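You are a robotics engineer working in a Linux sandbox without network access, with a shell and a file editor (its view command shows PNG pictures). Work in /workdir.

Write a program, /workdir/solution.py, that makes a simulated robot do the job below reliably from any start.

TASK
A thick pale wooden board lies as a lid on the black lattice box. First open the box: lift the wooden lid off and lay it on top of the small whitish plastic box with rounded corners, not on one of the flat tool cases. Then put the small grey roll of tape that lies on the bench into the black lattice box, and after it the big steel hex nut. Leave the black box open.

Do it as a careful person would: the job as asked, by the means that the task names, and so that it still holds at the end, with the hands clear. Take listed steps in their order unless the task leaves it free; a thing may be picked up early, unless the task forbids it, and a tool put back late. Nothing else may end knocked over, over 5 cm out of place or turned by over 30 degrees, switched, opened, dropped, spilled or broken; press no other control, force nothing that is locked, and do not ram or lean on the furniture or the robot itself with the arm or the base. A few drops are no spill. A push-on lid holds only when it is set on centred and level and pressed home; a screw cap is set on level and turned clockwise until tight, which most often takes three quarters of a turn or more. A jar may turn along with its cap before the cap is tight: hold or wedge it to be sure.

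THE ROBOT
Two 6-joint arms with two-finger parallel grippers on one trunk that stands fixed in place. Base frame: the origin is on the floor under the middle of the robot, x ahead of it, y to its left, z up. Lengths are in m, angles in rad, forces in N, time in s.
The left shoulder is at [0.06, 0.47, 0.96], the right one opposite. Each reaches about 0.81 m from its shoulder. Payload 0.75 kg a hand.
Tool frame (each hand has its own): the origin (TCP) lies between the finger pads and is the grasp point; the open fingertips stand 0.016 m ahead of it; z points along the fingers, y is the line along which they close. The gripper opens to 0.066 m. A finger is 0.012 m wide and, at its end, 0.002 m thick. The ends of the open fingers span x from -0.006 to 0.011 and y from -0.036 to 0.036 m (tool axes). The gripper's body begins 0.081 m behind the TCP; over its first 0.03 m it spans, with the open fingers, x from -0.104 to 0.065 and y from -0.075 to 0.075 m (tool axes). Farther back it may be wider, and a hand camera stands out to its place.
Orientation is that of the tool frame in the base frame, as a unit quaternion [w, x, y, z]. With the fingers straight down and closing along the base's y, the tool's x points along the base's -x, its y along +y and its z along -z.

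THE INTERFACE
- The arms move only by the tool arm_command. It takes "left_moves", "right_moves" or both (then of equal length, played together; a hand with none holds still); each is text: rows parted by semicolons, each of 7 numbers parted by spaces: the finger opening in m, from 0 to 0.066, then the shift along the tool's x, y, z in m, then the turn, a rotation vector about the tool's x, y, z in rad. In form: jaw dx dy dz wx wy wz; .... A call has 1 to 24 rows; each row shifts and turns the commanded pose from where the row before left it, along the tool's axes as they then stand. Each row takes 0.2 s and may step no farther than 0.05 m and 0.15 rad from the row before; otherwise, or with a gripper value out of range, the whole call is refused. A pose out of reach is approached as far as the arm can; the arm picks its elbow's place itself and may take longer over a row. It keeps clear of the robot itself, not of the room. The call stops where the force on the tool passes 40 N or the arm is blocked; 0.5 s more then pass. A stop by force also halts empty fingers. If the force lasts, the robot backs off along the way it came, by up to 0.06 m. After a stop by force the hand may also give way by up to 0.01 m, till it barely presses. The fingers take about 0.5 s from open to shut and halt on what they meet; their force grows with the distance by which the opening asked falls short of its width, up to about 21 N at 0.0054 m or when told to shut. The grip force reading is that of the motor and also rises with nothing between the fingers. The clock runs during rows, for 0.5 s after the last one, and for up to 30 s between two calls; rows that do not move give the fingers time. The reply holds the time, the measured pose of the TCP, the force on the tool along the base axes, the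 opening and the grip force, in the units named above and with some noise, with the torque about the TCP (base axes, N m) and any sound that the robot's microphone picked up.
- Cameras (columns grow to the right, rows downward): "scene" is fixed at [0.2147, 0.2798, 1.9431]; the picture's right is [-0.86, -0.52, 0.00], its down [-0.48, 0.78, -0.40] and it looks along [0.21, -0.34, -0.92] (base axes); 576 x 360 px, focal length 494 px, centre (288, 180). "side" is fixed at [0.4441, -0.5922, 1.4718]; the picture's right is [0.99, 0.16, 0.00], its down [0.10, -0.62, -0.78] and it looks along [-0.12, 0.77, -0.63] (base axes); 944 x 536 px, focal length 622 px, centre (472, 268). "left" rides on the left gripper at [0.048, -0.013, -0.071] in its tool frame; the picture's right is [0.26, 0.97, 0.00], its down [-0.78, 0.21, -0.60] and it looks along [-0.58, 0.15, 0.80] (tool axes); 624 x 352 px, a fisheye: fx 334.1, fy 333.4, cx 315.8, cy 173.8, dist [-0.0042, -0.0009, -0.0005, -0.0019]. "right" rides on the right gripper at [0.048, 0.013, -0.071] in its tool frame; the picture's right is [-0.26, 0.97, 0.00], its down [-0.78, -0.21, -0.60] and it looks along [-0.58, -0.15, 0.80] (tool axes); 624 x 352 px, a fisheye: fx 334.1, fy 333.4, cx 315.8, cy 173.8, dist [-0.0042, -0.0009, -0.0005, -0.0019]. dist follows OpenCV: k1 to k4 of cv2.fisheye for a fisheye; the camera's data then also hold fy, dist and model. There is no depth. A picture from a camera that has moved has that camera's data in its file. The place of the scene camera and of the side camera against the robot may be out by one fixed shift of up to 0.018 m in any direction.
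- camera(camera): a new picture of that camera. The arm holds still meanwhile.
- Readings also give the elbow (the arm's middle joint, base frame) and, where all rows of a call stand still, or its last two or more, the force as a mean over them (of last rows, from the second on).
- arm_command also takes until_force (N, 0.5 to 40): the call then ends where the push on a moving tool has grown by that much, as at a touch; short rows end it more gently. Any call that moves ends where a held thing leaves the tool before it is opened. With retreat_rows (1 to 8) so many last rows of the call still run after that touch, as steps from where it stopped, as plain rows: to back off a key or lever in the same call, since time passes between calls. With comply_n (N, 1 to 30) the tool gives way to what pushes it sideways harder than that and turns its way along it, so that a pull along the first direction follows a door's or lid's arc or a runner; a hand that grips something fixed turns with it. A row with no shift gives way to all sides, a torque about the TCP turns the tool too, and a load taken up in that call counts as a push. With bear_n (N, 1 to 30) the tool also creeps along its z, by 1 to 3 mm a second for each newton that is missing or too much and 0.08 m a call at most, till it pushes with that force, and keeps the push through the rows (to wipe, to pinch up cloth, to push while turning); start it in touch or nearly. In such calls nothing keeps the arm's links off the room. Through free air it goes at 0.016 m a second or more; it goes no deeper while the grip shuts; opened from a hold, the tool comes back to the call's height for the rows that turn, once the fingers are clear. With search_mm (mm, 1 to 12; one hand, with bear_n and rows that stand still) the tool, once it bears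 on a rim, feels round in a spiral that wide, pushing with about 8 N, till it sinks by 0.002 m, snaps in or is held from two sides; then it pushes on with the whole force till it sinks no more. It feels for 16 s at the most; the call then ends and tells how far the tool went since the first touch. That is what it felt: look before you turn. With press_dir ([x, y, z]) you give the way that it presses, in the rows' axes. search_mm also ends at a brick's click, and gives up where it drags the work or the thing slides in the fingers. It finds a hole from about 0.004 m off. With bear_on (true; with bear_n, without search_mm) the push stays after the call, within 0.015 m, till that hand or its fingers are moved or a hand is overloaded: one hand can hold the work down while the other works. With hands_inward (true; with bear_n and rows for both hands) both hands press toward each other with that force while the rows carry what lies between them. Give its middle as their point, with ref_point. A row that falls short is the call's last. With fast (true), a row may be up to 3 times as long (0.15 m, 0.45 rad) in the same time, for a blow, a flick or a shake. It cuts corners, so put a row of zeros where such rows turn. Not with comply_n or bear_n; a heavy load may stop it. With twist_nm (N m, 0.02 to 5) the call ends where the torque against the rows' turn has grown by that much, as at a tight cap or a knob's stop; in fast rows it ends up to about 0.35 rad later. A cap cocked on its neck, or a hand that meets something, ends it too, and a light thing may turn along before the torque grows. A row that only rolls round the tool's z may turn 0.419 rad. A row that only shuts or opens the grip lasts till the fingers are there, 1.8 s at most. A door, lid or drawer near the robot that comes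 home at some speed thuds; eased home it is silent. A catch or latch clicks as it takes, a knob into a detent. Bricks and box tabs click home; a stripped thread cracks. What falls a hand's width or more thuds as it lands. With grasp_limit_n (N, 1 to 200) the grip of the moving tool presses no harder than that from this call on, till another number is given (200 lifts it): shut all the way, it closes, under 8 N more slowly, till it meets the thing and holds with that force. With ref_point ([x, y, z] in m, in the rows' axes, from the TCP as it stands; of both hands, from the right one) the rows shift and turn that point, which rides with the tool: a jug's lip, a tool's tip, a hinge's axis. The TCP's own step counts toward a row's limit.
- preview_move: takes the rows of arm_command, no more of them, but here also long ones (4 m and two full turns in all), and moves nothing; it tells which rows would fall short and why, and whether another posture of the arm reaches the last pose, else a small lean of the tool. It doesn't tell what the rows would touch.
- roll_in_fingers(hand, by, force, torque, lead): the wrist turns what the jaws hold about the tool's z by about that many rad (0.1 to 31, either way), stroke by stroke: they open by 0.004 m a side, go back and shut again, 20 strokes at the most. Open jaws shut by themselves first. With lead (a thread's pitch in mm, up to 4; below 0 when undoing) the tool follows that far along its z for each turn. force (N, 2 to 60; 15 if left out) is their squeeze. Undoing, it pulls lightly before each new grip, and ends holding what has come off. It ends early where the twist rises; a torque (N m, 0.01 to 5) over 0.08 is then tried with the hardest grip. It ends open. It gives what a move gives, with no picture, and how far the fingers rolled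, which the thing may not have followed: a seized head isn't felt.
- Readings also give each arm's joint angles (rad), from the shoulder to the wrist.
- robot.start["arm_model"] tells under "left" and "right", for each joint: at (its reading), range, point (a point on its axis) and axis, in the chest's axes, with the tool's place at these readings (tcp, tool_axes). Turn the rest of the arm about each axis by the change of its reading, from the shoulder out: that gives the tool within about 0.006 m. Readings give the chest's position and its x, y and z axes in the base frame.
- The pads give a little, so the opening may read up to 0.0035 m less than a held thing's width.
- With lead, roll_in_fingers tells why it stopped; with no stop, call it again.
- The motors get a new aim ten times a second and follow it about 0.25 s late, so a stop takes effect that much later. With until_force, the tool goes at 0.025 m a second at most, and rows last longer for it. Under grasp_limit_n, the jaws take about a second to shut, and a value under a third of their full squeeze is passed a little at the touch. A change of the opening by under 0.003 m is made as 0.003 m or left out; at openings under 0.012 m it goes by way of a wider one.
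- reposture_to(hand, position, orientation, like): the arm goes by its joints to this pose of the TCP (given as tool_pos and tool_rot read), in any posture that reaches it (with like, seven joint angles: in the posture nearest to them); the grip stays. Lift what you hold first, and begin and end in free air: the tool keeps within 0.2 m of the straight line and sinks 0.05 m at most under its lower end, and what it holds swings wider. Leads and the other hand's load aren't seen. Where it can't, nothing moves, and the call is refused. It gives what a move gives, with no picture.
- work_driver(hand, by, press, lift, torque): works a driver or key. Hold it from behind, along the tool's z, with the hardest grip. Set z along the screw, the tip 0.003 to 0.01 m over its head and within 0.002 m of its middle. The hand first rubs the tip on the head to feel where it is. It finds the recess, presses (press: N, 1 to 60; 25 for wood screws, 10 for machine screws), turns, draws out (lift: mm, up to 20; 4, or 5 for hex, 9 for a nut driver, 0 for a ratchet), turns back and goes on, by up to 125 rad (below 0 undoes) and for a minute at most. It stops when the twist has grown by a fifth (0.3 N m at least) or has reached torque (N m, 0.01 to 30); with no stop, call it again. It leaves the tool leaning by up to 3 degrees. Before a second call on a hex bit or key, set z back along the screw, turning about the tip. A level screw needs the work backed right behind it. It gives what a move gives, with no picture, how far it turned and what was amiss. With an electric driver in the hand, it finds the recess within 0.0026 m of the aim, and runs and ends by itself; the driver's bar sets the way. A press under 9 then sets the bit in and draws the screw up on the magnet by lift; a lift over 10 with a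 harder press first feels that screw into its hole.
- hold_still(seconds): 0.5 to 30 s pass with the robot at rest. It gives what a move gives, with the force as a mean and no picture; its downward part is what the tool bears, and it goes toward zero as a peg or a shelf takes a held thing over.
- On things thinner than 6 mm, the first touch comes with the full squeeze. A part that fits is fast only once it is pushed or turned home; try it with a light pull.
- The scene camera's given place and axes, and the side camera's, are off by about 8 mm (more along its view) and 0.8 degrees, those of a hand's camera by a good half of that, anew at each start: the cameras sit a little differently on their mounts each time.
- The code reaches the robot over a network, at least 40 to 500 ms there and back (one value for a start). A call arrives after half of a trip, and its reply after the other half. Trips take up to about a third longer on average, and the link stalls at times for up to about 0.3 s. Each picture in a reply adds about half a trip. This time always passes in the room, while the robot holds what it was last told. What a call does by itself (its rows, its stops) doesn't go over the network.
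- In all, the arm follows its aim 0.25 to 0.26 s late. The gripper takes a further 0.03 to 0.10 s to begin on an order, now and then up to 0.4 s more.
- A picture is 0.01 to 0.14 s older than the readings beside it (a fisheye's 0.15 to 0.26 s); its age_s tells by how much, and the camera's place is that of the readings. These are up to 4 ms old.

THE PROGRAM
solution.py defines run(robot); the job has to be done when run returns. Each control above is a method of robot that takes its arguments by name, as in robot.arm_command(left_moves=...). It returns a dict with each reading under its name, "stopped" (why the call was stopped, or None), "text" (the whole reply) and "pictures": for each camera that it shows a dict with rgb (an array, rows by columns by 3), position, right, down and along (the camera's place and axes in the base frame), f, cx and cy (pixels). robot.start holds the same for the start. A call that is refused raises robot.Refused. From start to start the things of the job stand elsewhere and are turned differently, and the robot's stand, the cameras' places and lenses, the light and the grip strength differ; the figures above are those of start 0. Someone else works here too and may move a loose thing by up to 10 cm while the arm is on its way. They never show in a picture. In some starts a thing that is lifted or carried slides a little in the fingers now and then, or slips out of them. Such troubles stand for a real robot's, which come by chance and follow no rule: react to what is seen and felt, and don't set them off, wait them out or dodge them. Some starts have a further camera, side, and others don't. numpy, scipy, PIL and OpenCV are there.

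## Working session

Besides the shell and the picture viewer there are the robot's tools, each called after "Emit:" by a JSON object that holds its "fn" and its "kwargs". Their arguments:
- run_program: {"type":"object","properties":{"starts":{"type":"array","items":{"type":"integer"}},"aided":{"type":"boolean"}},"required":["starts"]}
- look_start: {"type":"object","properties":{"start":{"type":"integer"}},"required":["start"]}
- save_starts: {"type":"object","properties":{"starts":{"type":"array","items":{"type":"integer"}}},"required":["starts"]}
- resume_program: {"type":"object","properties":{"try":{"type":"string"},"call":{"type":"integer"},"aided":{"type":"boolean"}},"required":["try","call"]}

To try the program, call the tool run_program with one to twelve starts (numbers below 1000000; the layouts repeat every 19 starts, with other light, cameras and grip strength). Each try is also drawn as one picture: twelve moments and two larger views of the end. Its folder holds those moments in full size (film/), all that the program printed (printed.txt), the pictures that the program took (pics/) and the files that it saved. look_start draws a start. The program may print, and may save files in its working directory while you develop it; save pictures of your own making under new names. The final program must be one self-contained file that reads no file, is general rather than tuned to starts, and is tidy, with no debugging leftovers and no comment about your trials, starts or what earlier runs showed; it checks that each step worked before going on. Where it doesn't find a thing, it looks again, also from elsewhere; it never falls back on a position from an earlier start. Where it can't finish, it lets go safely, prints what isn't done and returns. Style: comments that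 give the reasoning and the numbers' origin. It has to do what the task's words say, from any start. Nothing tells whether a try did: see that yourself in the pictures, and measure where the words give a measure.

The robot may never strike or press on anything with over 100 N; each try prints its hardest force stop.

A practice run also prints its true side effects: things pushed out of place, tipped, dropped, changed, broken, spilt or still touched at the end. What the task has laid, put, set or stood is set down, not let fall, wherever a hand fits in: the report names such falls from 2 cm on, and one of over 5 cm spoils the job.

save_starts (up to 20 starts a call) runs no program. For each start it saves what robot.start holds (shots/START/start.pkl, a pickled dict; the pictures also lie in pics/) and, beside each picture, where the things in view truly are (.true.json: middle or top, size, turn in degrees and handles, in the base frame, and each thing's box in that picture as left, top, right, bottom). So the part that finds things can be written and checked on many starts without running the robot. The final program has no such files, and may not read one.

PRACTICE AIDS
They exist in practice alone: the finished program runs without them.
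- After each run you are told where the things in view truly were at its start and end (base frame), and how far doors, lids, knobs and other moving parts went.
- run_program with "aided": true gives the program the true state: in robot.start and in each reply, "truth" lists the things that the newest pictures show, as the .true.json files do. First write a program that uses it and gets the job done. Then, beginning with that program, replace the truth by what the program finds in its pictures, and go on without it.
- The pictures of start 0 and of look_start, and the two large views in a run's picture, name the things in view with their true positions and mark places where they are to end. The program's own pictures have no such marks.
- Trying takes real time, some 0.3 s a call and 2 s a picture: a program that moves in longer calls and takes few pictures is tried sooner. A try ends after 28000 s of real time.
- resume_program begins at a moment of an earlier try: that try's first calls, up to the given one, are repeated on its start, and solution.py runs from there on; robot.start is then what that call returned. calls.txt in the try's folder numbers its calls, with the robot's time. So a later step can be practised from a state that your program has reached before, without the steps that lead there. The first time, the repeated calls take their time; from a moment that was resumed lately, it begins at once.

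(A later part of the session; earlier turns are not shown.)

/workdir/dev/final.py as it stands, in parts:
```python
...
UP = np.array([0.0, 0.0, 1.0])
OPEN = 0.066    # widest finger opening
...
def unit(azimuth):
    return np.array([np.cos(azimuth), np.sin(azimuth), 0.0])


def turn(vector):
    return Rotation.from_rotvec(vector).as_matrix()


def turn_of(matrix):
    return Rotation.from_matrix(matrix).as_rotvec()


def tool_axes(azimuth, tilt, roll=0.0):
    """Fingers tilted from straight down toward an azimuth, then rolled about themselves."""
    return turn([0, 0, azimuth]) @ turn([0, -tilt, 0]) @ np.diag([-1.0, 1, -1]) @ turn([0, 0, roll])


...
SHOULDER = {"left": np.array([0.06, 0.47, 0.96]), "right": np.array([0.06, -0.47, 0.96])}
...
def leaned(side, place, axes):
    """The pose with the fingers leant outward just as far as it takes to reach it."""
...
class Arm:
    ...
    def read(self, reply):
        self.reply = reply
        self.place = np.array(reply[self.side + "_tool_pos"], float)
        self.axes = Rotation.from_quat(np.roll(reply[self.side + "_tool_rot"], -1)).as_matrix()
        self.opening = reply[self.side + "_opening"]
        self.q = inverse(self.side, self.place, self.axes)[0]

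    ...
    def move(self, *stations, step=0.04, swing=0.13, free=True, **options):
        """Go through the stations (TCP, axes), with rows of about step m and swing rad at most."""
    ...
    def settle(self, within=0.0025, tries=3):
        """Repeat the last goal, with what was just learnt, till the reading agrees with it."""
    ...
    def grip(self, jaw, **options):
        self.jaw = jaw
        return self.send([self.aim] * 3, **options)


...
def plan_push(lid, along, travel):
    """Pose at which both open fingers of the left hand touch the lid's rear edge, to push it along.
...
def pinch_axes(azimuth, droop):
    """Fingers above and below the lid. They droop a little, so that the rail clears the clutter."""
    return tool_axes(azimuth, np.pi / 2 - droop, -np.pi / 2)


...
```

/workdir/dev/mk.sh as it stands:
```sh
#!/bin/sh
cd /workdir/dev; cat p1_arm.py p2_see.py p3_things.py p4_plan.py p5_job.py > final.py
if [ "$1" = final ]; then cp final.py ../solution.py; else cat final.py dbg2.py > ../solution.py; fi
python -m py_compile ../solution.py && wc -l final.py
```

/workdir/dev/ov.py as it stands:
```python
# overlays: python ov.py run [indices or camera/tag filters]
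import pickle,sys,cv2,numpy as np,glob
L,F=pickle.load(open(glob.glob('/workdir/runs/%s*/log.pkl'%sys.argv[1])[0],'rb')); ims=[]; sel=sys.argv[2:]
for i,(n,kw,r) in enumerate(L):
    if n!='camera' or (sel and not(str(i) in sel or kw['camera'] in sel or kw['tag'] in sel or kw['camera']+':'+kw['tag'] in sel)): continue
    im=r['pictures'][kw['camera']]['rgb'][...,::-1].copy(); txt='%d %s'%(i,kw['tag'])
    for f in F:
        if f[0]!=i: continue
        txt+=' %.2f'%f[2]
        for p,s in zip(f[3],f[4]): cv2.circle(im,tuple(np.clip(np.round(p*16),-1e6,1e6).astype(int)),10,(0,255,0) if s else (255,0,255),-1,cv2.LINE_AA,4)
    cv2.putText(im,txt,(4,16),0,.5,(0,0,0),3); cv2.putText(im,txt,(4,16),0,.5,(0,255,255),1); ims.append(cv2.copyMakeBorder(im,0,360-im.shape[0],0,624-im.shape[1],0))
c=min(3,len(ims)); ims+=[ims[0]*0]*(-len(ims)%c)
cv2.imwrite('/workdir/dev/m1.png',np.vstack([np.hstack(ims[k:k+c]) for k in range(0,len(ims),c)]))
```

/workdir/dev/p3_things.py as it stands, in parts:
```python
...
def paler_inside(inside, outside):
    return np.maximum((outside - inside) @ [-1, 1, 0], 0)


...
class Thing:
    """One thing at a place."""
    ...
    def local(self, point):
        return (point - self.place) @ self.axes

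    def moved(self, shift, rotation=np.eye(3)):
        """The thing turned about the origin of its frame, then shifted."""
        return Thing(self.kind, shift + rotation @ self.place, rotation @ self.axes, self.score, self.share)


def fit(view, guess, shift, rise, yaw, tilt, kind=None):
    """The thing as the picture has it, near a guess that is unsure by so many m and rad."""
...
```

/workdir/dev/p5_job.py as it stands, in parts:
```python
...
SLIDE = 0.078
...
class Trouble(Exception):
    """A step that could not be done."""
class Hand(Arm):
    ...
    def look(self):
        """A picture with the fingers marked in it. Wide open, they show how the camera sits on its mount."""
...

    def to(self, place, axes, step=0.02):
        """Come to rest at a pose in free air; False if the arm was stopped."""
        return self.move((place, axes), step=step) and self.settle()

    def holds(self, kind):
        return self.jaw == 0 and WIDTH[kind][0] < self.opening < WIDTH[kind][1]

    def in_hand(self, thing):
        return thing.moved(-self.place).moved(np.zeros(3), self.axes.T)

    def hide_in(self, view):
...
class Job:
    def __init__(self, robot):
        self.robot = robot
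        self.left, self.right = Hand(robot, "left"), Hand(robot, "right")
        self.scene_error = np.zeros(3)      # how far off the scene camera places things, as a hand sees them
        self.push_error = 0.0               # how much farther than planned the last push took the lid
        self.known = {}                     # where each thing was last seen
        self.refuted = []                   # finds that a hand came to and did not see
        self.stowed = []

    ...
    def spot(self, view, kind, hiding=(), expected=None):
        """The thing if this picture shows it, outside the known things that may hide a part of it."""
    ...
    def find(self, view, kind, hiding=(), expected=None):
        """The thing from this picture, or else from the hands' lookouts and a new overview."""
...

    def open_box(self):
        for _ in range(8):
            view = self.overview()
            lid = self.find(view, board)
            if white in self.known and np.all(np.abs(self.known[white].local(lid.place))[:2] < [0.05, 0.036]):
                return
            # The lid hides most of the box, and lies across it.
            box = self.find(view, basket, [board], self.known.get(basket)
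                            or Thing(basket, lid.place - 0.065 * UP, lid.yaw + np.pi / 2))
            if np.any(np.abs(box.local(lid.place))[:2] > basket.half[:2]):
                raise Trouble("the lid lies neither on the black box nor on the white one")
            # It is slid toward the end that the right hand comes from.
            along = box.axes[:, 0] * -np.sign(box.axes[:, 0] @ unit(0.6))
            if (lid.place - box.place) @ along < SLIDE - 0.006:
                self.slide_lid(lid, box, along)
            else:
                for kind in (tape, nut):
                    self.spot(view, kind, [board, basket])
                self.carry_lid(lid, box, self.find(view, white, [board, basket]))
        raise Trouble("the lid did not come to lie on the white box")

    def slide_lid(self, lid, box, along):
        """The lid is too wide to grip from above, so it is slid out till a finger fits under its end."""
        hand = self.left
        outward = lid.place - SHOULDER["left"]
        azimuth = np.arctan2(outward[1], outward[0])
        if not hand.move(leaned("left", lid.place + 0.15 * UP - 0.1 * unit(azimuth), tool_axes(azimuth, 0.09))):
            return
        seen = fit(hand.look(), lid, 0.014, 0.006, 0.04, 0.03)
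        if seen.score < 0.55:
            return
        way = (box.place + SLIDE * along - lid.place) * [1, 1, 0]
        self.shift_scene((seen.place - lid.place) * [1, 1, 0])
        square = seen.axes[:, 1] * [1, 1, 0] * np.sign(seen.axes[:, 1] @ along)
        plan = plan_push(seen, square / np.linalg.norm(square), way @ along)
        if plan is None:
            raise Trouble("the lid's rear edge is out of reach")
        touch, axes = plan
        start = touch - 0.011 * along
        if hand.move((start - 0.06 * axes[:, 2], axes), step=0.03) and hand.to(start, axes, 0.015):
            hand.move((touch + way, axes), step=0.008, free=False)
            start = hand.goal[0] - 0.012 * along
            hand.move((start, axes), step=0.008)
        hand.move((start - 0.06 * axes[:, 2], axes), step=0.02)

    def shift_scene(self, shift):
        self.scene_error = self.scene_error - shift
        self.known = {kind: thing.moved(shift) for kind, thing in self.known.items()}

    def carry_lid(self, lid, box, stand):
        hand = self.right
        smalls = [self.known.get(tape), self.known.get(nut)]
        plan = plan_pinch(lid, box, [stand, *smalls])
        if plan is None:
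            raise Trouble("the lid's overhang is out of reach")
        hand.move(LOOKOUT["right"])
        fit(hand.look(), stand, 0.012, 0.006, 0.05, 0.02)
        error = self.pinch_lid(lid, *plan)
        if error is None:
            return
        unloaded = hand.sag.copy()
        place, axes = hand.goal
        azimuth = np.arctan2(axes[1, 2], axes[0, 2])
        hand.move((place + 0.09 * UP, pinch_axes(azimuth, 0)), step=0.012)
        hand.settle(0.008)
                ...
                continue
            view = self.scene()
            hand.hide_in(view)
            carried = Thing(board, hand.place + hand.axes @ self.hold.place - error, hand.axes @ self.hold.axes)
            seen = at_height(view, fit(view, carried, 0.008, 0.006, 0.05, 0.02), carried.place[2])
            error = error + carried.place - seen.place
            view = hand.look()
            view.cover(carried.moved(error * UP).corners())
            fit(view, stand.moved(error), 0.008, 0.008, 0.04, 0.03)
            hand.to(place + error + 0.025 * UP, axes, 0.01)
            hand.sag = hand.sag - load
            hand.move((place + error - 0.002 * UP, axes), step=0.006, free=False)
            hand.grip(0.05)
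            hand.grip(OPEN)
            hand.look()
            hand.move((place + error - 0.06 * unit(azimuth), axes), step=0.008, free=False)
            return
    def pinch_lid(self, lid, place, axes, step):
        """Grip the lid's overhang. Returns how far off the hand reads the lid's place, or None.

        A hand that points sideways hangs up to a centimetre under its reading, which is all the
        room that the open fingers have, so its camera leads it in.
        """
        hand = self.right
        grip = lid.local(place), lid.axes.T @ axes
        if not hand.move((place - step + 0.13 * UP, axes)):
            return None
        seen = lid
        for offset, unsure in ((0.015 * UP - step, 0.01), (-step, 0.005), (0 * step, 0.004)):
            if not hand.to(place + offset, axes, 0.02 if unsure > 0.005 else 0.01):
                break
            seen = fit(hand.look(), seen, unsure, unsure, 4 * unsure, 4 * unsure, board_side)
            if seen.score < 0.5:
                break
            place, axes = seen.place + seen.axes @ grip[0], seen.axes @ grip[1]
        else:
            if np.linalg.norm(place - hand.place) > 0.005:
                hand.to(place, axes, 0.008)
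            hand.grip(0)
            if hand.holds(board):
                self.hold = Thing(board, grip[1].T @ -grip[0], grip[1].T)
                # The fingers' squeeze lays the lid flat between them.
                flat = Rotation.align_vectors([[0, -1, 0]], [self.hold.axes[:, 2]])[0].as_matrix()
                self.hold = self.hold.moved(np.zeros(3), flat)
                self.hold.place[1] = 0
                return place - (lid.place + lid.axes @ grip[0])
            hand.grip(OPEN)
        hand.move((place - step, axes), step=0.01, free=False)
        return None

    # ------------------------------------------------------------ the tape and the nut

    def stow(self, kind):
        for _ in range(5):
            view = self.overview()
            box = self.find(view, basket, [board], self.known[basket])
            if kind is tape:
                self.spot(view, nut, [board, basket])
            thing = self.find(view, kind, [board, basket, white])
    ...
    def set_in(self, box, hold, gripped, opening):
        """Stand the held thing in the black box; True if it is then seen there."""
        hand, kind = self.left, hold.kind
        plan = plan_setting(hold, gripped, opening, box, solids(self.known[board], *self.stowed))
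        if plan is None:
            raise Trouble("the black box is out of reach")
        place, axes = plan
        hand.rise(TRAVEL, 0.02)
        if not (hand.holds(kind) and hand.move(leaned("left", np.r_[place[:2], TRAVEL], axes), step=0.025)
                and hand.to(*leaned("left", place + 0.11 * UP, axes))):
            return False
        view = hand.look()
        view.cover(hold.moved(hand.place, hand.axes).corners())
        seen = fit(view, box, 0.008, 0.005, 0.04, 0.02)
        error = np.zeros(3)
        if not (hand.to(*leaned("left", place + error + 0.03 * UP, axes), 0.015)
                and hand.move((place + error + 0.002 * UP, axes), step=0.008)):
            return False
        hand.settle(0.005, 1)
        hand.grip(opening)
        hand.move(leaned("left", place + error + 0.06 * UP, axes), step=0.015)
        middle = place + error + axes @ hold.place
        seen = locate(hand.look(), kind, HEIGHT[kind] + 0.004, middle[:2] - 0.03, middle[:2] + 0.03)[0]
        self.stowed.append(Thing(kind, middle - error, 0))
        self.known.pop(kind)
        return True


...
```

Emit:
{"fn": "run_program", "kwargs": {"starts": [7], "aided": true}}

```text
start 7: the program ran to its end; ended at 209 s after 99 calls; force stops 0; side effects: none; picture: runs/016_start7/film.png
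truly, at the start (base frame, m): shelf board middle [0.52, 0.18, 0.92], turned 90.0 degrees; screw assortment box middle [0.506, -0.143, 0.855], turned -96.0 degrees; tape roll middle [0.39, 0.05, 0.827], turned 0.0 degrees; plastic basket middle [0.52, 0.18, 0.855], turned 0.0 degrees; hex nut middle [0.366, 0.124, 0.816], turned -173.0 degrees; bundled rag middle [0.359, -0.03, 0.827], turned 0.0 degrees; screwdriver middle [0.334, -0.161, 0.821], turned 80.0 degrees; pump guide sheet middle [0.351, 0.264, 0.81], its own corners [[0.296, 0.17, 0.81], [0.416, 0.177, 0.81], [0.405, 0.357, 0.81], [0.285, 0.35, 0.811]], 100% lying open; hex bolt middle [0.348, 0.392, 0.817], turned 30.0 degrees; cardboard box middle [0.435, -0.4, 0.91], turned 2.0 degrees; work glove middle [0.549, 0.328, 0.824], turned 92.0 degrees; work glove middle [0.427, 0.533, 0.852], turned 100.0 degrees
truly, at the end (base frame, m): shelf board middle [0.451, 0.18, 0.92], turned 94.0 degrees; screw assortment box middle [0.506, -0.143, 0.855], turned -96.0 degrees; tape roll middle [0.39, 0.05, 0.827], turned 0.0 degrees; plastic basket middle [0.519, 0.18, 0.855], turned 0.0 degrees; hex nut middle [0.366, 0.124, 0.816], turned -173.0 degrees; work glove middle [0.427, 0.533, 0.852], turned 100.0 degrees; cardboard box middle [0.435, -0.4, 0.91], turned 2.0 degrees; work glove middle [0.408, 0.528, 0.824], turned 70.0 degrees; shopping bag middle [0.51, -0.655, 0.974]; hex bolt middle [0.348, 0.392, 0.817], turned 30.0 degrees; bundled rain hat middle [0.502, 0.762, 0.856], turned 20.0 degrees
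_box  l [ 235  560 1143] err [-5  0  3] rot 1.3 F [8 3 6] jaw 0.066
  [75] scene open_box
      locate(next 0.49) board [460 186 922] yaw 93 tilt 0 score 0.60 share 1.00 true err [9 6 2] yaw -1
      locate(next 0.51) black box [524 189 841] yaw 180 tilt 0 score 0.61 share 0.63 true err [  5   9 -14] yaw -0
 164.2 slide_lid l [ 378  234 1064] err [  0 -10  -6] rot 1.3 F [-10  10  -6] jaw 0.066
  [77] left slide_lid
      fit [1 0 5] board [461 186 925] yaw 93 tilt 5 score 0.79 share 0.79 true err [10  6  5] yaw -1
 167.5 slide_lid l [548 193 995] err [-1 -1 -4] rot 0.8 F [-26  15  -8] jaw 0.066
 169.9 slide_lid l [560 194 943] err [ 2 -1  4] rot 0.4 F [-3  1  4] jaw 0.066
 171.0 slide_lid l [559 196 936] err [ 1  1 -4] rot 0.5 F [11 -7  2] jaw 0.066
 172.0 slide_lid l [559 196 935] err [ 0  1 -5] rot 0.4 F [ 22 -12   4] jaw 0.066
 173.2 slide_lid l [561 192 941] err [ 2 -3  1] rot 0.6 F [ 0  0 -5] jaw 0.066
 175.1 slide_lid l [534 192 939] err [ 0 -1 -1] rot 0.5 F [ 23 -14   2] jaw 0.066
 176.7 slide_lid l [545 194 945] err [-2  2  5] rot 0.5 F [-22  12  -5] jaw 0.066
 178.8 slide_lid l [536 193 999] err [-1  1  0] rot 0.1 F [-1  2 -8] jaw 0.066
 180.8 open_box  l [ 534  193 1110] err [-4  0 10] rot 0.7 F [ -8   4 -11] jaw 0.066
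 185.2 open_box  l [ 239  561 1136] err [-1  1 -4] rot 0.9 F [ 4  1 -2] jaw 0.066
  [88] scene open_box
      locate(next 0.50) board [461 187 918] yaw 93 tilt 0 score 0.61 share 1.00 true err [10  7 -2] yaw -1
      locate(next 0.51) black box [525 188 843] yaw 180 tilt 0 score 0.61 share 0.63 true err [  6   8 -12] yaw -0
 190.1 slide_lid l [ 379  238 1067] err [ 0 -6 -3] rot 1.1 F [-11   9  -6] jaw 0.066
  [90] left slide_lid
      fit [0 1 5] board [461 187 925] yaw 93 tilt 5 score 0.81 share 0.81 true err [10  7  5] yaw -1
 193.4 slide_lid l [553 196 996] err [ 3  1 -3] rot 0.7 F [-25  14  -9] jaw 0.066
 195.8 slide_lid l [557 194 943] err [-1 -1  3] rot 0.6 F [ 6 -4  5] jaw 0.066
 196.9 slide_lid l [558 197 940] err [0 1 0] rot 0.6 F [-23  12  -6] jaw 0.066
 198.8 slide_lid l [535 194 931] err [ 1  0 -9] rot 0.9 F [ 25 -15   3] jaw 0.0659
 200.4 slide_lid l [547 194 940] err [1 0 0] rot 0.3 F [-22  13  -5] jaw 0.066
 202.2 slide_lid l [539 195 991] err [ 2  1 -9] rot 1.2 F [ -2   2 -10] jaw 0.066
Not done: the lid did not come to lie on the white box
 204.3           l [ 534  195 1101] err [-3  1  1] rot 0.4 F [ -3   3 -10] jaw 0.066
 208.7           l [ 236  559 1138] err [-4 -1 -2] rot 0.9 F [9 3 7] jaw 0.066
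  [99] scene
```

```bash
cd /workdir/dev; wc -l p*.py; head -52 ../runs/016_start7/printed.txt | cut -c1-200; python ov.py 016 $(grep -oE "^  \[[0-9]+\]" ../runs/016_start7/printed.txt | tr -d ' []' | head -3)
```

```text
  178 p1_arm.py
  126 p2_see.py
  183 p3_things.py
  219 p4_plan.py
  355 p5_job.py
 1061 total
   4.0 open_box  l [ 241  562 1134] err [ 1  2 -6] rot 1.4 F [-7 -6 -6] jaw 0.066
   5.3 open_box  r [ 288  -41 1096] err [ 0  1 -4] rot 0.5 F [-14 -27 -17] jaw 0.066
   9.9 open_box  r [ 200 -523 1137] err [ 0 -3 -3] rot 1.7 F [ -6   5 -12] jaw 0.066
  [4] scene open_box board [520 180 920]/90/0 black box [520 180 855]/0/0 white box [ 506 -143  855]/-96/0 tape [390  50 827]/0/90 nut [366 124 816]/-173/0
      locate(next 0.49) board [521 172 923] yaw 89 tilt 0 score 0.87 share 1.00 true err [ 1 -8  3] yaw -1
      locate(next 0.51) black box [520 176 848] yaw 179 tilt 0 score 0.65 share 0.81 true err [ 0 -4 -7] yaw -1
  15.1 slide_lid l [ 433  220 1074] err [-3 -8  4] rot 0.7 F [-15  10 -10] jaw 0.066
  [6] left slide_lid
      fit [ 9 13  5] board [529 186 925] yaw 90 tilt 5 score 0.83 share 0.76 true err [9 6 5] yaw -0
  18.4 slide_lid l [605 189 996] err [-2 -2 -2] rot 0.5 F [-27  17 -10] jaw 0.066
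  20.4 slide_lid l [630 191 942] err [1 0 0] rot 0.2 F [-28  15  -6] jaw 0.066
  24.7 slide_lid l [538 194 936] err [-1  2 -6] rot 0.7 F [ 22 -12   1] jaw 0.066
  26.1 slide_lid l [550 192 943] err [-2  0  1] rot 0.1 F [-18  12  -4] jaw 0.066
  28.0 slide_lid l [531 191 992] err [ 1 -1 -6] rot 0.4 F [ 0  1 -8] jaw 0.066
  30.0 open_box  l [ 530  195 1102] err [-1  2  2] rot 0.2 F [-23  15 -14] jaw 0.066
  34.4 open_box  l [ 234  560 1138] err [-6  0 -2] rot 1.2 F [7 2 5] jaw 0.066
  [14] scene open_box board [453 180 920]/93/0 black box [519 180 855]/0/0
      locate(next 0.50) board [465 190 915] yaw 92 tilt 1 score 0.62 share 1.00 true err [12 10 -5] yaw -1
      locate(next 0.52) black box [527 190 844] yaw 179 tilt 0 score 0.60 share 0.62 true err [  8  10 -11] yaw -1
  39.5 slide_lid l [ 379  242 1068] err [-4 -4 -2] rot 1.3 F [-10   9  -6] jaw 0.066
  [16] left slide_lid
      fit [-3 -1  5] board [463 188 925] yaw 92 tilt 4 score 0.82 share 0.80 true err [10  8  5] yaw -1
  42.9 slide_lid l [551 190 999] err [ 0 -4 -1] rot 0.3 F [-26  16 -10] jaw 0.066
  45.3 slide_lid l [559 196 939] err [ 0  2 -1] rot 0.6 F [ 7 -4  6] jaw 0.066
  46.3 slide_lid l [560 196 936] err [ 0  2 -5] rot 0.5 F [ 6 -4  3] jaw 0.066
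  47.6 slide_lid l [561 196 939] err [ 1  1 -1] rot 0.2 F [ 2 -1 -1] jaw 0.066
  49.4 slide_lid l [534 194 933] err [ 1  1 -8] rot 0.6 F [ 25 -14   2] jaw 0.066
  51.0 slide_lid l [543 193 941] err [-2  0  1] rot 0.4 F [-22  12  -6] jaw 0.066
  53.1 slide_lid l [536 192 997] err [ 0 -1 -2] rot 0.7 F [-4  3 -9] jaw 0.066
  55.1 open_box  l [ 537  192 1098] err [ 1  0 -2] rot 0.3 F [10 -5  0] jaw 0.066
  59.5 open_box  l [ 234  559 1138] err [-6 -1 -2] rot 1.1 F [8 2 6] jaw 0.066
  [26] scene open_box board [451 180 920]/94/0
      locate(next 0.49) board [460 188 918] yaw 93 tilt 0 score 0.61 share 1.00 true err [ 9  8 -2] yaw -1
      locate(next 0.51) black box [524 190 840] yaw 180 tilt 1 score 0.61 share 0.63 true err [  5  10 -15] yaw -0
  64.3 slide_lid l [ 379  238 1062] err [ 0 -7 -8] rot 1.1 F [-12  10  -8] jaw 0.066
  [28] left slide_lid
      fit [ 1 -1  5] board [461 186 925] yaw 93 tilt 5 score 0.82 share 0.81 true err [10  6  5] yaw -1
  67.7 slide_lid l [550 193 998] err [ 0  0 -2] rot 0.6 F [-26  15 -10] jaw 0.066
  70.1 slide_lid l [559 194 943] err [0 0 2] rot 0.4 F [ 4 -3  7] jaw 0.066
  72.1 slide_lid l [535 194 932] err [ 1  1 -8] rot 1.1 F [ 18 -10   0] jaw 0.066
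  73.8 slide_lid l [545 193 938] err [-1  0 -3] rot 0.5 F [-22  13  -4] jaw 0.066
  75.6 slide_lid l [539 193 988] err [  2   0 -11] rot 0.8 F [-1  0 -9] jaw 0.066
  77.6 open_box  l [ 534  195 1108] err [-4  3  8] rot 0.5 F [ -6   4 -11] jaw 0.066
  82.1 open_box  l [ 238  562 1139] err [-2  2 -1] rot 0.9 F [8 2 4] jaw 0.066
  [36] scene open_box
      locate(next 0.50) board [461 187 917] yaw 93 tilt 0 score 0.61 share 1.00 true err [10  7 -3] yaw -1
      locate(next 0.52) black box [524 189 839] yaw 180 tilt 1 score 0.61 share 0.63 true err [  5   9 -16] yaw -0
  87.1 slide_lid l [ 377  238 1063] err [-2 -6 -7] rot 1.5 F [-11   9  -6] jaw 0.066
  [38] left slide_lid
      fit [0 0 4] board [461 187 924] yaw 93 tilt 5 score 0.82 share 0.81 true err [10  7  4] yaw -1
  90.4 slide_lid l [548 193 999] err [-2 -1  0] rot 0.4 F [-25  15 -10] jaw 0.066
  92.6 slide_lid l [560 194 941] err [2 0 2] rot 0.5 F [ 4 -4  6] jaw 0.066
```

View /workdir/dev/m1.png

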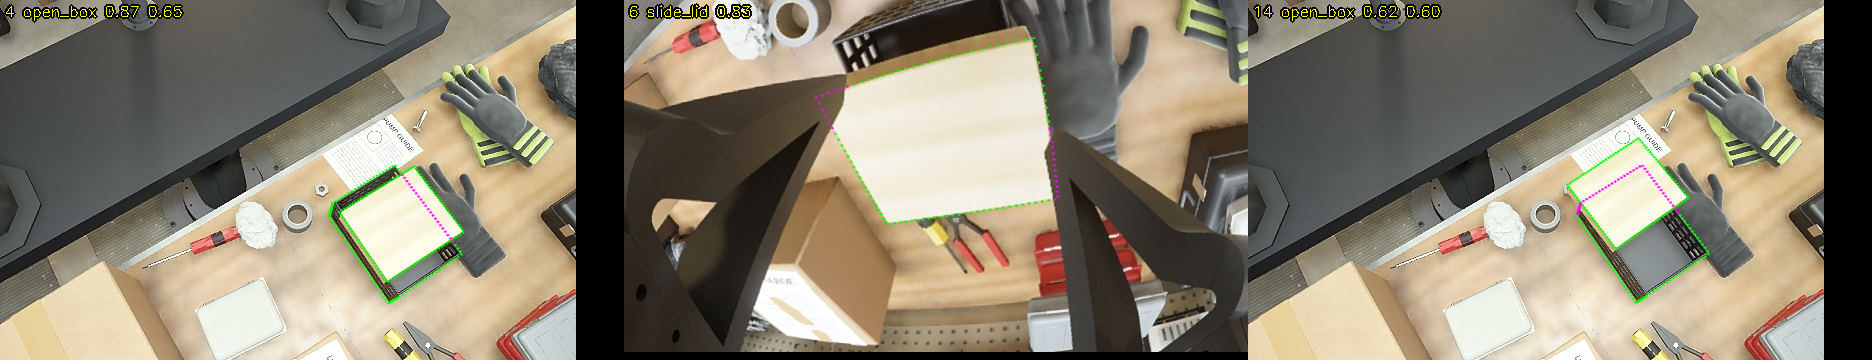

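```bash
cd /workdir/dev; cat > ed.py <<'EOF'
class Ed:
    def __init__(s,f): s.f='/workdir/dev/'+f; s.s=open(s.f).read()
    def rep(s,a,b):
        assert s.s.count(a)==1,(s.s.count(a),a); s.s=s.s.replace(a,b); return s
    def span(s,a,b,new):
        i=s.s.index(a); j=s.s.index(b,i) if b else len(s.s); s.s=s.s[:i]+new+s.s[j:]; return s
    def save(s): open(s.f,'w').write(s.s)
EOF
python - <<'EOF'
from ed import Ed
e=Ed('p3_things.py')
e.rep('''    return np.maximum((outside - inside) @ [-1, 1, 0], 0)
''','''    """Pale wood is lighter and less red than the bench, and yellower than white paper."""
    return np.maximum(np.maximum((outside - inside) @ [-1, 1, 0], (inside - outside)[..., 2] * (outside[..., 0] > 75)), 0)
''').save()
e=Ed('p5_job.py')
e.rep('''    def in_hand(self, thing):
        return thing.moved(-self.place).moved(np.zeros(3), self.axes.T)
''','''    def measure(self, view, thing, shift, twist, kind=None):
        """A large thing of known attitude as the hand finds it, and how far the hand is twisted.

        The hand is turned by some degrees against its reading, so the thing seems turned the other
        way round the TCP. Undoing that turn gives the place to which the TCP has to be sent.
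        """
        seen = fit(view, thing, shift, 0.7 * shift, twist, twist, kind)
        twisted = thing.axes @ seen.axes.T
        return Thing(thing.kind, self.place + twisted @ (seen.place - self.place), thing.axes, seen.score, seen.share), twisted
''')
e.rep('''        self.push_error = 0.0               # how much farther than planned the last push took the lid
''','')
e.rep('''    def open_box(self):
''','''    def open_box(self):
        pushed, lost = False, 0.003
''')
e.span('''            if (lid.place - box.place) @ along < SLIDE - 0.006:''','''        raise Trouble("the lid did not''','''            for kind in (tape, nut):
                self.spot(view, kind, [board, basket])
            missing = SLIDE - (lid.place - box.place) @ along
            if missing > 0.005:
                # What one push fell short by is added to the next, short of what could tip the lid.
                lost = min(lost + pushed * missing, 0.018 if missing < 0.025 else 0.008)
                pushed = self.slide_lid(lid, box, along, lost)
            else:
                self.carry_lid(lid, box, self.find(view, white, [board, basket]))
''')
e.span('''    def slide_lid(''','''    def shift_scene''','''    def slide_lid(self, lid, box, along, extra):
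        """The lid is too wide to grip from above, so it is slid out till a finger fits under its end."""
        hand = self.left
        outward = lid.place - SHOULDER["left"]
        azimuth = np.arctan2(outward[1], outward[0])
        if not hand.move(leaned("left", lid.place + 0.15 * UP - 0.1 * unit(azimuth), tool_axes(azimuth, 0.09))):
            return False
        seen, twisted = hand.measure(hand.look(), lid, 0.014, 0.04)
        if seen.score < 0.55:
            return False
        way = (box.place + (SLIDE + extra) * along - lid.place) * [1, 1, 0]
        self.shift_scene((seen.place - lid.place) * [1, 1, 0])
        plan = plan_push(Thing(board, seen.place, box.yaw + np.pi / 2), along, way @ along)
        if plan is None:
            raise Trouble("the lid's rear edge is out of reach")
        touch, axes = plan[0], turn(-turn_of(twisted) * UP) @ plan[1]
        clear = touch - 0.011 * along
        pushed = hand.move((clear - 0.06 * axes[:, 2], axes), step=0.03) and hand.to(clear, axes, 0.015, 0.004)
        if pushed:
            pushed = hand.move((touch + way, axes), step=0.008, free=False)
            clear = hand.goal[0] - 0.012 * along
        hand.move((clear, axes), (clear + 0.05 * UP, axes), step=0.012)
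        return pushed

''')
e.rep('''    def to(self, place, axes, step=0.02):''','''    def to(self, place, axes, step=0.02, within=0.003):''').rep("and self.settle()\n","and self.settle(within)\n")
e.rep("fit(hand.look(), stand, 0.012, 0.006, 0.05, 0.02)","hand.measure(hand.look(), stand, 0.012, 0.04)")
e.span('''        grip = lid.local(place)''','''    # ------------------------------------------------------------ the tape''','''        if not hand.move((place - step + 0.13 * UP, axes)):
            return None
        error, twisted = np.zeros(3), np.eye(3)
        for offset, unsure in ((0.015 * UP - step, 0.012), (-step, 0.007), (0 * step, 0.006)):
            if not hand.to(place + error + offset, twisted.T @ axes, 0.02 if unsure > 0.01 else 0.01):
                break
            seen, twisted = hand.measure(hand.look(), lid.moved(error), unsure, 0.04, board_side)
            if seen.score < 0.5:
                break
            error = seen.place - lid.place
        else:
            if np.linalg.norm(place + error - hand.place) > 0.005:
                hand.to(place + error, twisted.T @ axes, 0.008)
            hand.grip(0)
            if hand.holds(board):
                # The fingers' squeeze lays the lid flat between them.
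                level = pinch_axes(np.arctan2(axes[1, 2], axes[0, 2]), 0)
                self.hold = lid.moved(-place * [1, 1, 0] - lid.place * UP).moved(np.zeros(3), level.T)
                return error
            hand.grip(OPEN)
        hand.move((place + error - step, twisted.T @ axes), step=0.01, free=False)
        return None

''')
e.rep("fit(view, stand.moved(error), 0.008, 0.008, 0.04, 0.03)","hand.measure(view, stand.moved(error), 0.008, 0.03)")
e.rep("seen = fit(view, box, 0.008, 0.005, 0.04, 0.02)","seen, _ = hand.measure(view, box, 0.008, 0.03)")
e.save()
EOF
./mk.sh
```

```text
1069 final.py
```

Emit:
{"fn": "run_program", "kwargs": {"starts": [7], "aided": true}}

```text
start 7: the program ran to its end; ended at 112 s after 54 calls; force stops 6, the hardest at 40 N; side effects: screw assortment box x1 was pushed out of place; picture: runs/017_start7/film.png
truly, at the start (base frame, m): shelf board middle [0.52, 0.18, 0.92], turned 90.0 degrees; screw assortment box middle [0.506, -0.143, 0.855], turned -96.0 degrees; tape roll middle [0.39, 0.05, 0.827], turned 0.0 degrees; plastic basket middle [0.52, 0.18, 0.855], turned 0.0 degrees; hex nut middle [0.366, 0.124, 0.816], turned -173.0 degrees; bundled rag middle [0.359, -0.03, 0.827], turned 0.0 degrees; screwdriver middle [0.334, -0.161, 0.821], turned 80.0 degrees; pump guide sheet middle [0.351, 0.264, 0.81], its own corners [[0.296, 0.17, 0.81], [0.416, 0.177, 0.81], [0.405, 0.357, 0.81], [0.285, 0.35, 0.811]], 100% lying open; hex bolt middle [0.348, 0.392, 0.817], turned 30.0 degrees; cardboard box middle [0.435, -0.4, 0.91], turned 2.0 degrees; work glove middle [0.549, 0.328, 0.824], turned 92.0 degrees; work glove middle [0.427, 0.533, 0.852], turned 100.0 degrees
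truly, at the end (base frame, m): shelf board middle [0.452, -0.058, 0.841], turned 93.0 degrees; screw assortment box middle [0.512, -0.201, 0.855], turned -88.0 degrees; tape roll middle [0.386, 0.05, 0.827], turned -1.0 degrees; plastic basket middle [0.517, 0.18, 0.855], turned 0.0 degrees; hex nut middle [0.366, 0.124, 0.816], turned -173.0 degrees; work glove middle [0.427, 0.533, 0.852], turned 100.0 degrees; cardboard box middle [0.435, -0.4, 0.91], turned 2.0 degrees; work glove middle [0.408, 0.528, 0.824], turned 70.0 degrees; hex bolt middle [0.348, 0.392, 0.817], turned 30.0 degrees; shopping bag middle [0.51, -0.655, 0.974]; bundled rain hat middle [0.502, 0.762, 0.856], turned 20.0 degrees
/90/12 white box [ 508 -163  855]/-93/0
      fit [-1  1 -1] board [459   9 903] yaw 75 tilt 13 score 0.39 share 0.45 true err [-4 12 11] yaw -15
  [38] scene carry_lid board [463  -3 891]/90/12
      locate(next 0.45) white box [ 503 -158  854] yaw 87 tilt 0 score 0.61 share 0.76 true err [-5  5 -1] yaw -0
right arm stopped: stopped in row 5 (right hand): the force on the tool passed its limit at 40 N (the readings are from after the stop); the commanded pose is now the measured one
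  78.9 carry_lid r [401 -12 901] err [0 0 0] rot 0.0 F [ -9 -21   4] jaw 0.0398
  [40] right carry_lid board [461 -21 880]/89/13 white box [ 508 -171  855]/-92/0
      fit [ 0  0 -2] board [458  -9 890] yaw 73 tilt 15 score 0.36 share 0.43 true err [-3 12 10] yaw -16
  [41] scene carry_lid board [461 -21 879]/89/13
      locate(next 0.45) white box [ 503 -166  858] yaw 87 tilt 0 score 0.58 share 0.66 true err [-5  5  3] yaw -1
right arm stopped: stopped in row 5 (right hand): the force on the tool passed its limit at 40 N (the readings are from after the stop); the commanded pose is now the measured one
  82.0 carry_lid r [403 -39 884] err [0 0 0] rot 0.0 F [ -4 -16   2] jaw 0.0398
right arm stopped: stopped in row 5 (right hand): the force on the tool passed its limit at 40 N (the readings are from after the stop); the commanded pose is now the measured one
  83.6 open_box  r [399 -40 886] err [0 0 0] rot 0.0 F [1 0 0] jaw 0.0399
  92.4 open_box  r [ 200 -517 1142] err [0 3 2] rot 2.2 F [-6  4 -8] jaw 0.0659
  [46] scene open_box board [452 -58 841]/93/9 white box [ 512 -201  855]/-88/0 tape [386  50 827]/-1/90
      locate(next 0.54) board [451 -62 941] yaw 2 tilt 0 score 0.55 share 1.00 true err [ -1  -4 100] yaw 89
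  96.9 find      r [ 234 -249 1142] err [-6  1  2] rot 1.6 F [ -6  -9 -10] jaw 0.0659
  [48] right find
      locate(next 0.48) board [ 413 -107  926] yaw 4 tilt 1 score 0.55 share 1.00 true err [-39 -49  85] yaw -89
 101.5 find      r [ 202 -519 1139] err [ 2  1 -1] rot 2.0 F [ -7   4 -11] jaw 0.0659
 105.8 find      l [ 236  201 1119] err [-5  1 -1] rot 1.5 F [-7 11 -7] jaw 0.066
  [51] left find
      locate(next 0.49) board [430  -7 926] yaw 93 tilt 1 score 0.51 share 1.00 true err [-22  51  85] yaw 0
 110.8 find      l [ 241  561 1139] err [ 1  1 -1] rot 1.6 F [-6 -5 -8] jaw 0.066
  [53] scene find
      locate(next 0.54) board [451 -62 941] yaw 2 tilt 0 score 0.54 share 1.00 true err [ -1  -4 100] yaw 89
Not done: the board is not to be seen
  [54] scene
```

```bash
cd /workdir; ls; ls dev; wc -l dev/p*.py dev/dbg2.py; cat dev/mk.sh; cat dev/p1_arm.py
```

```text
__pycache__
dev
pics
runs
shots
solution.py
start0
base0.py
cam.py
dbg.py
dbg2.py
e1.py
e2.py
e3.py
e4.py
e5.py
e6.py
e7.py
e8.py
e9.py
ed.py
final.py
m1.png
m2.png
m3.png
mk.sh
mont.py
ov.py
p1_arm.py
p2_see.py
p3_things.py
p4_plan.py
p5_job.py
shape.py
summ.py
t1.py
t10.py
t11.py
t12.py
t13.py
t2.py
t3.py
t4.py
t5.py
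t6.py
t7.py
t8.py
t9.py
tile.py
vis.py
  178 dev/p1_arm.py
  126 dev/p2_see.py
  184 dev/p3_things.py
  219 dev/p4_plan.py
  362 dev/p5_job.py
   48 dev/dbg2.py
 1117 total
#!/bin/sh
cd /workdir/dev; cat p1_arm.py p2_see.py p3_things.py p4_plan.py p5_job.py > final.py
if [ "$1" = final ]; then cp final.py ../solution.py; else cat final.py dbg2.py > ../solution.py; fi
python -m py_compile ../solution.py && wc -l final.py
import numpy as np
import cv2
from scipy.spatial.transform import Rotation

UP = np.array([0.0, 0.0, 1.0])
OPEN = 0.066    # widest finger opening
TIP = 0.016     # the fingertips stand this far ahead of the TCP


def unit(azimuth):
    return np.array([np.cos(azimuth), np.sin(azimuth), 0.0])


def turn(vector):
    return Rotation.from_rotvec(vector).as_matrix()


def turn_of(matrix):
    return Rotation.from_matrix(matrix).as_rotvec()


def tool_axes(azimuth, tilt, roll=0.0):
    """Fingers tilted from straight down toward an azimuth, then rolled about themselves."""
    return turn([0, 0, azimuth]) @ turn([0, -tilt, 0]) @ np.diag([-1.0, 1, -1]) @ turn([0, 0, roll])


# ---------------------------------------------------------------- the arms

# Link lengths and joint ranges of robot.start["arm_model"], the ranges less a margin.
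SHOULDER = {"left": np.array([0.06, 0.47, 0.96]), "right": np.array([0.06, -0.47, 0.96])}
UPPER_ARM = np.array([0.05955, 0.0, 0.3])
FOREARM, HAND = 0.3, 0.1997
STRETCH = 0.595     # farthest use of the 0.606 m from shoulder to wrist
JOINT_LOW = np.array([-2.9, -1.7, 0.0, -2.95, 0.2, -2.95])
JOINT_HIGH = np.array([2.9, 1.2, 2.9, 2.95, 2.12, 2.95])
FLANGE = np.array([[0, 0, 1.0], [0, 1, 0], [-1, 0, 0]])


def forward(side, q):
    """TCP and tool axes at these joint angles."""
    axes = turn([0, 0, q[0]]) @ turn([0, q[1], 0])
    place = SHOULDER[side] + axes @ UPPER_ARM
    axes = axes @ turn([0, q[2] - np.pi / 2, 0])
    place = place + FOREARM * axes[:, 0]
    axes = axes @ turn([q[3], 0, 0]) @ turn([0, q[4], 0]) @ turn([q[5], 0, 0])
    return place + HAND * axes[:, 0], axes @ FLANGE


def inverse(side, place, axes):
    """Joint angles (elbow up, wrist bent forward) for a pose, and whether they reach it."""
    wrist = place - HAND * axes[:, 2] - SHOULDER[side]
    upper, full = np.linalg.norm(UPPER_ARM), np.linalg.norm(wrist)
    span = np.clip(full, 0.1, STRETCH)
    waist = np.arctan2(wrist[1], wrist[0])
    rise = np.arctan2(wrist[2], np.hypot(*wrist[:2]))
    upper_rise = rise + np.arccos((upper**2 + span**2 - FOREARM**2) / (2 * upper * span))
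    fore_rise = rise - np.arccos((FOREARM**2 + span**2 - upper**2) / (2 * FOREARM * span))
    shoulder = np.arctan2(UPPER_ARM[2], UPPER_ARM[0]) - upper_rise
    m = (turn([0, 0, waist]) @ turn([0, -fore_rise, 0])).T @ axes @ FLANGE.T
    q = np.array([waist, shoulder, np.pi / 2 - shoulder - fore_rise, np.arctan2(m[1, 0], -m[2, 0]),
                  np.arccos(np.clip(m[0, 0], -1, 1)), np.arctan2(m[0, 1], m[0, 2])])
    inside = np.clip(q, JOINT_LOW, JOINT_HIGH)
    return inside, bool(span == full and np.all(inside == q))


def leaned(side, place, axes):
    """The pose with the fingers leant outward just as far as it takes to reach it."""
    axis = np.cross(place - SHOULDER[side], UP)
    for angle in np.arange(0, 1.0, 0.04):
        tried = turn(angle * axis / np.linalg.norm(axis)) @ axes
        if inverse(side, place, tried)[1]:
            return place, tried
    return place, axes


class Arm:
    """One arm, led along straight lines.

    Weight and friction leave each soft joint off its command, by a centimetre and more at the
    fingers. So each joint is commanded ahead by its sag, and by its friction on the side that it
    is turning to. Both are learnt anew from every move through free air.
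    """

    FRICTION = np.array([3, 18, 6, 2, 4, 3]) * 1e-3     # rad; rather too little than too much
    SLACK = np.array([2, 2, 3, 6, 6, 10]) * 1e-3        # rad that make about 1 mm at the fingers

    def __init__(self, robot, side):
        self.robot, self.side = robot, side
        self.jaw = OPEN
        self.sag, self.friction = np.zeros(6), self.FRICTION.copy()
        self.read(robot.start)
        self.take_over()

    def read(self, reply):
        self.reply = reply
        self.place = np.array(reply[self.side + "_tool_pos"], float)
        self.axes = Rotation.from_quat(np.roll(reply[self.side + "_tool_rot"], -1)).as_matrix()
        self.opening = reply[self.side + "_opening"]
        self.q = inverse(self.side, self.place, self.axes)[0]

    def take_over(self):
        """At the start and after a stop, the robot's aim is the pose that it reads."""
        self.aim = self.goal = (self.place, self.axes)
        self.sense = np.zeros(6)

    def send(self, poses, **options):
        """Play these commanded poses as rows; False if the robot stopped on the way."""
        for first in range(0, len(poses), 24):
            rows = []
            for place, axes in poses[first:first + 24]:
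                back = self.aim[1].T
                rows.append([self.jaw, *(back @ (place - self.aim[0])), *turn_of(back @ axes)])
                self.aim = (place, axes)
            text = "; ".join(" ".join("%.6f" % v for v in row) for row in rows)
            self.read(self.robot.arm_command(**{self.side + "_moves": text}, **options))
            if self.reply["stopped"] or any("reach" in key for key in self.reply):
                print("%s arm stopped: %s" % (self.side, self.reply["stopped"] or "out of reach"))
                self.take_over()
                return False
        return True

    def way(self, stations, step, swing):
        """Joint angles along straight lines through the stations, easing in and out of each."""
        angles, last = [], self.goal
        for place, axes in stations:
            q0, q1 = inverse(self.side, *last)[0], inverse(self.side, place, axes)[0]
            count = int(1.5 * max(np.linalg.norm(place - last[0]) / step, np.abs(q1 - q0).max() / swing)) + 1
            small = turn_of(last[1].T @ axes)
            for u in 0.5 - 0.5 * np.cos(np.arange(1, count + 1) * np.pi / count):
                # In a wide turn the hand goes as the joints would, which keeps the wrist in its ranges.
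                between = (last[1] @ turn(u * small) if np.abs(q1 - q0)[3:].max() < 1.0
                           else forward(self.side, q0 + u * (q1 - q0))[1])
                angles.append(inverse(self.side, last[0] + u * (place - last[0]), between)[0])
            last = (place, axes)
        return angles

    def move(self, *stations, step=0.04, swing=0.13, free=True, **options):
        """Go through the stations (TCP, axes), with rows of about step m and swing rad at most."""
        angles = self.way(stations, step, swing)
        before = self.q.copy() if free else inverse(self.side, *self.goal)[0]
        poses, old_sense, turned = [], self.sense.copy(), np.zeros(6, bool)
        for q in angles:
            turning = np.abs(q - before) > self.SLACK
            self.sense[turning], before[turning] = np.sign(q - before)[turning], q[turning]
            turned |= turning
            pose = forward(self.side, q + self.sag + self.sense * self.friction)
            poses += split(poses[-1] if poses else self.aim, pose, max(1.2 * step, 0.012))
        self.goal = stations[-1]
        if not self.send(poses + poses[-1:], **options):
            return False
        if free:
            # What is missing after a joint has turned round may be friction as well as sag.
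            missing = np.clip(angles[-1] - self.q, -0.03, 0.03) * turned
            friction = np.clip(self.friction + 0.4 * missing * self.sense * (self.sense != old_sense),
                               0.5 * self.FRICTION, 1.6 * self.FRICTION)
            self.sag = np.clip(self.sag + missing - (friction - self.friction) * self.sense, -0.07, 0.07)
            self.friction = friction
        return True

    def settle(self, within=0.0025, tries=3):
        """Repeat the last goal, with what was just learnt, till the reading agrees with it."""
        for _ in range(tries):
            if np.linalg.norm(self.place - self.goal[0]) < within:
                break
            if not self.move(self.goal, step=0.01):
                return False
        return True

    def grip(self, jaw, **options):
        self.jaw = jaw
        return self.send([self.aim] * 3, **options)


def split(start, end, step):
    """Poses from start to end, in steps within what a row allows (0.05 m, 0.15 rad)."""
    shift, spin = end[0] - start[0], turn_of(start[1].T @ end[1])
    count = int(max(np.linalg.norm(shift) / min(step, 0.049), np.linalg.norm(spin) / 0.147)) + 1
    return [(start[0] + u * shift, start[1] @ turn(u * spin)) for u in np.arange(1, count + 1) / count]
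```

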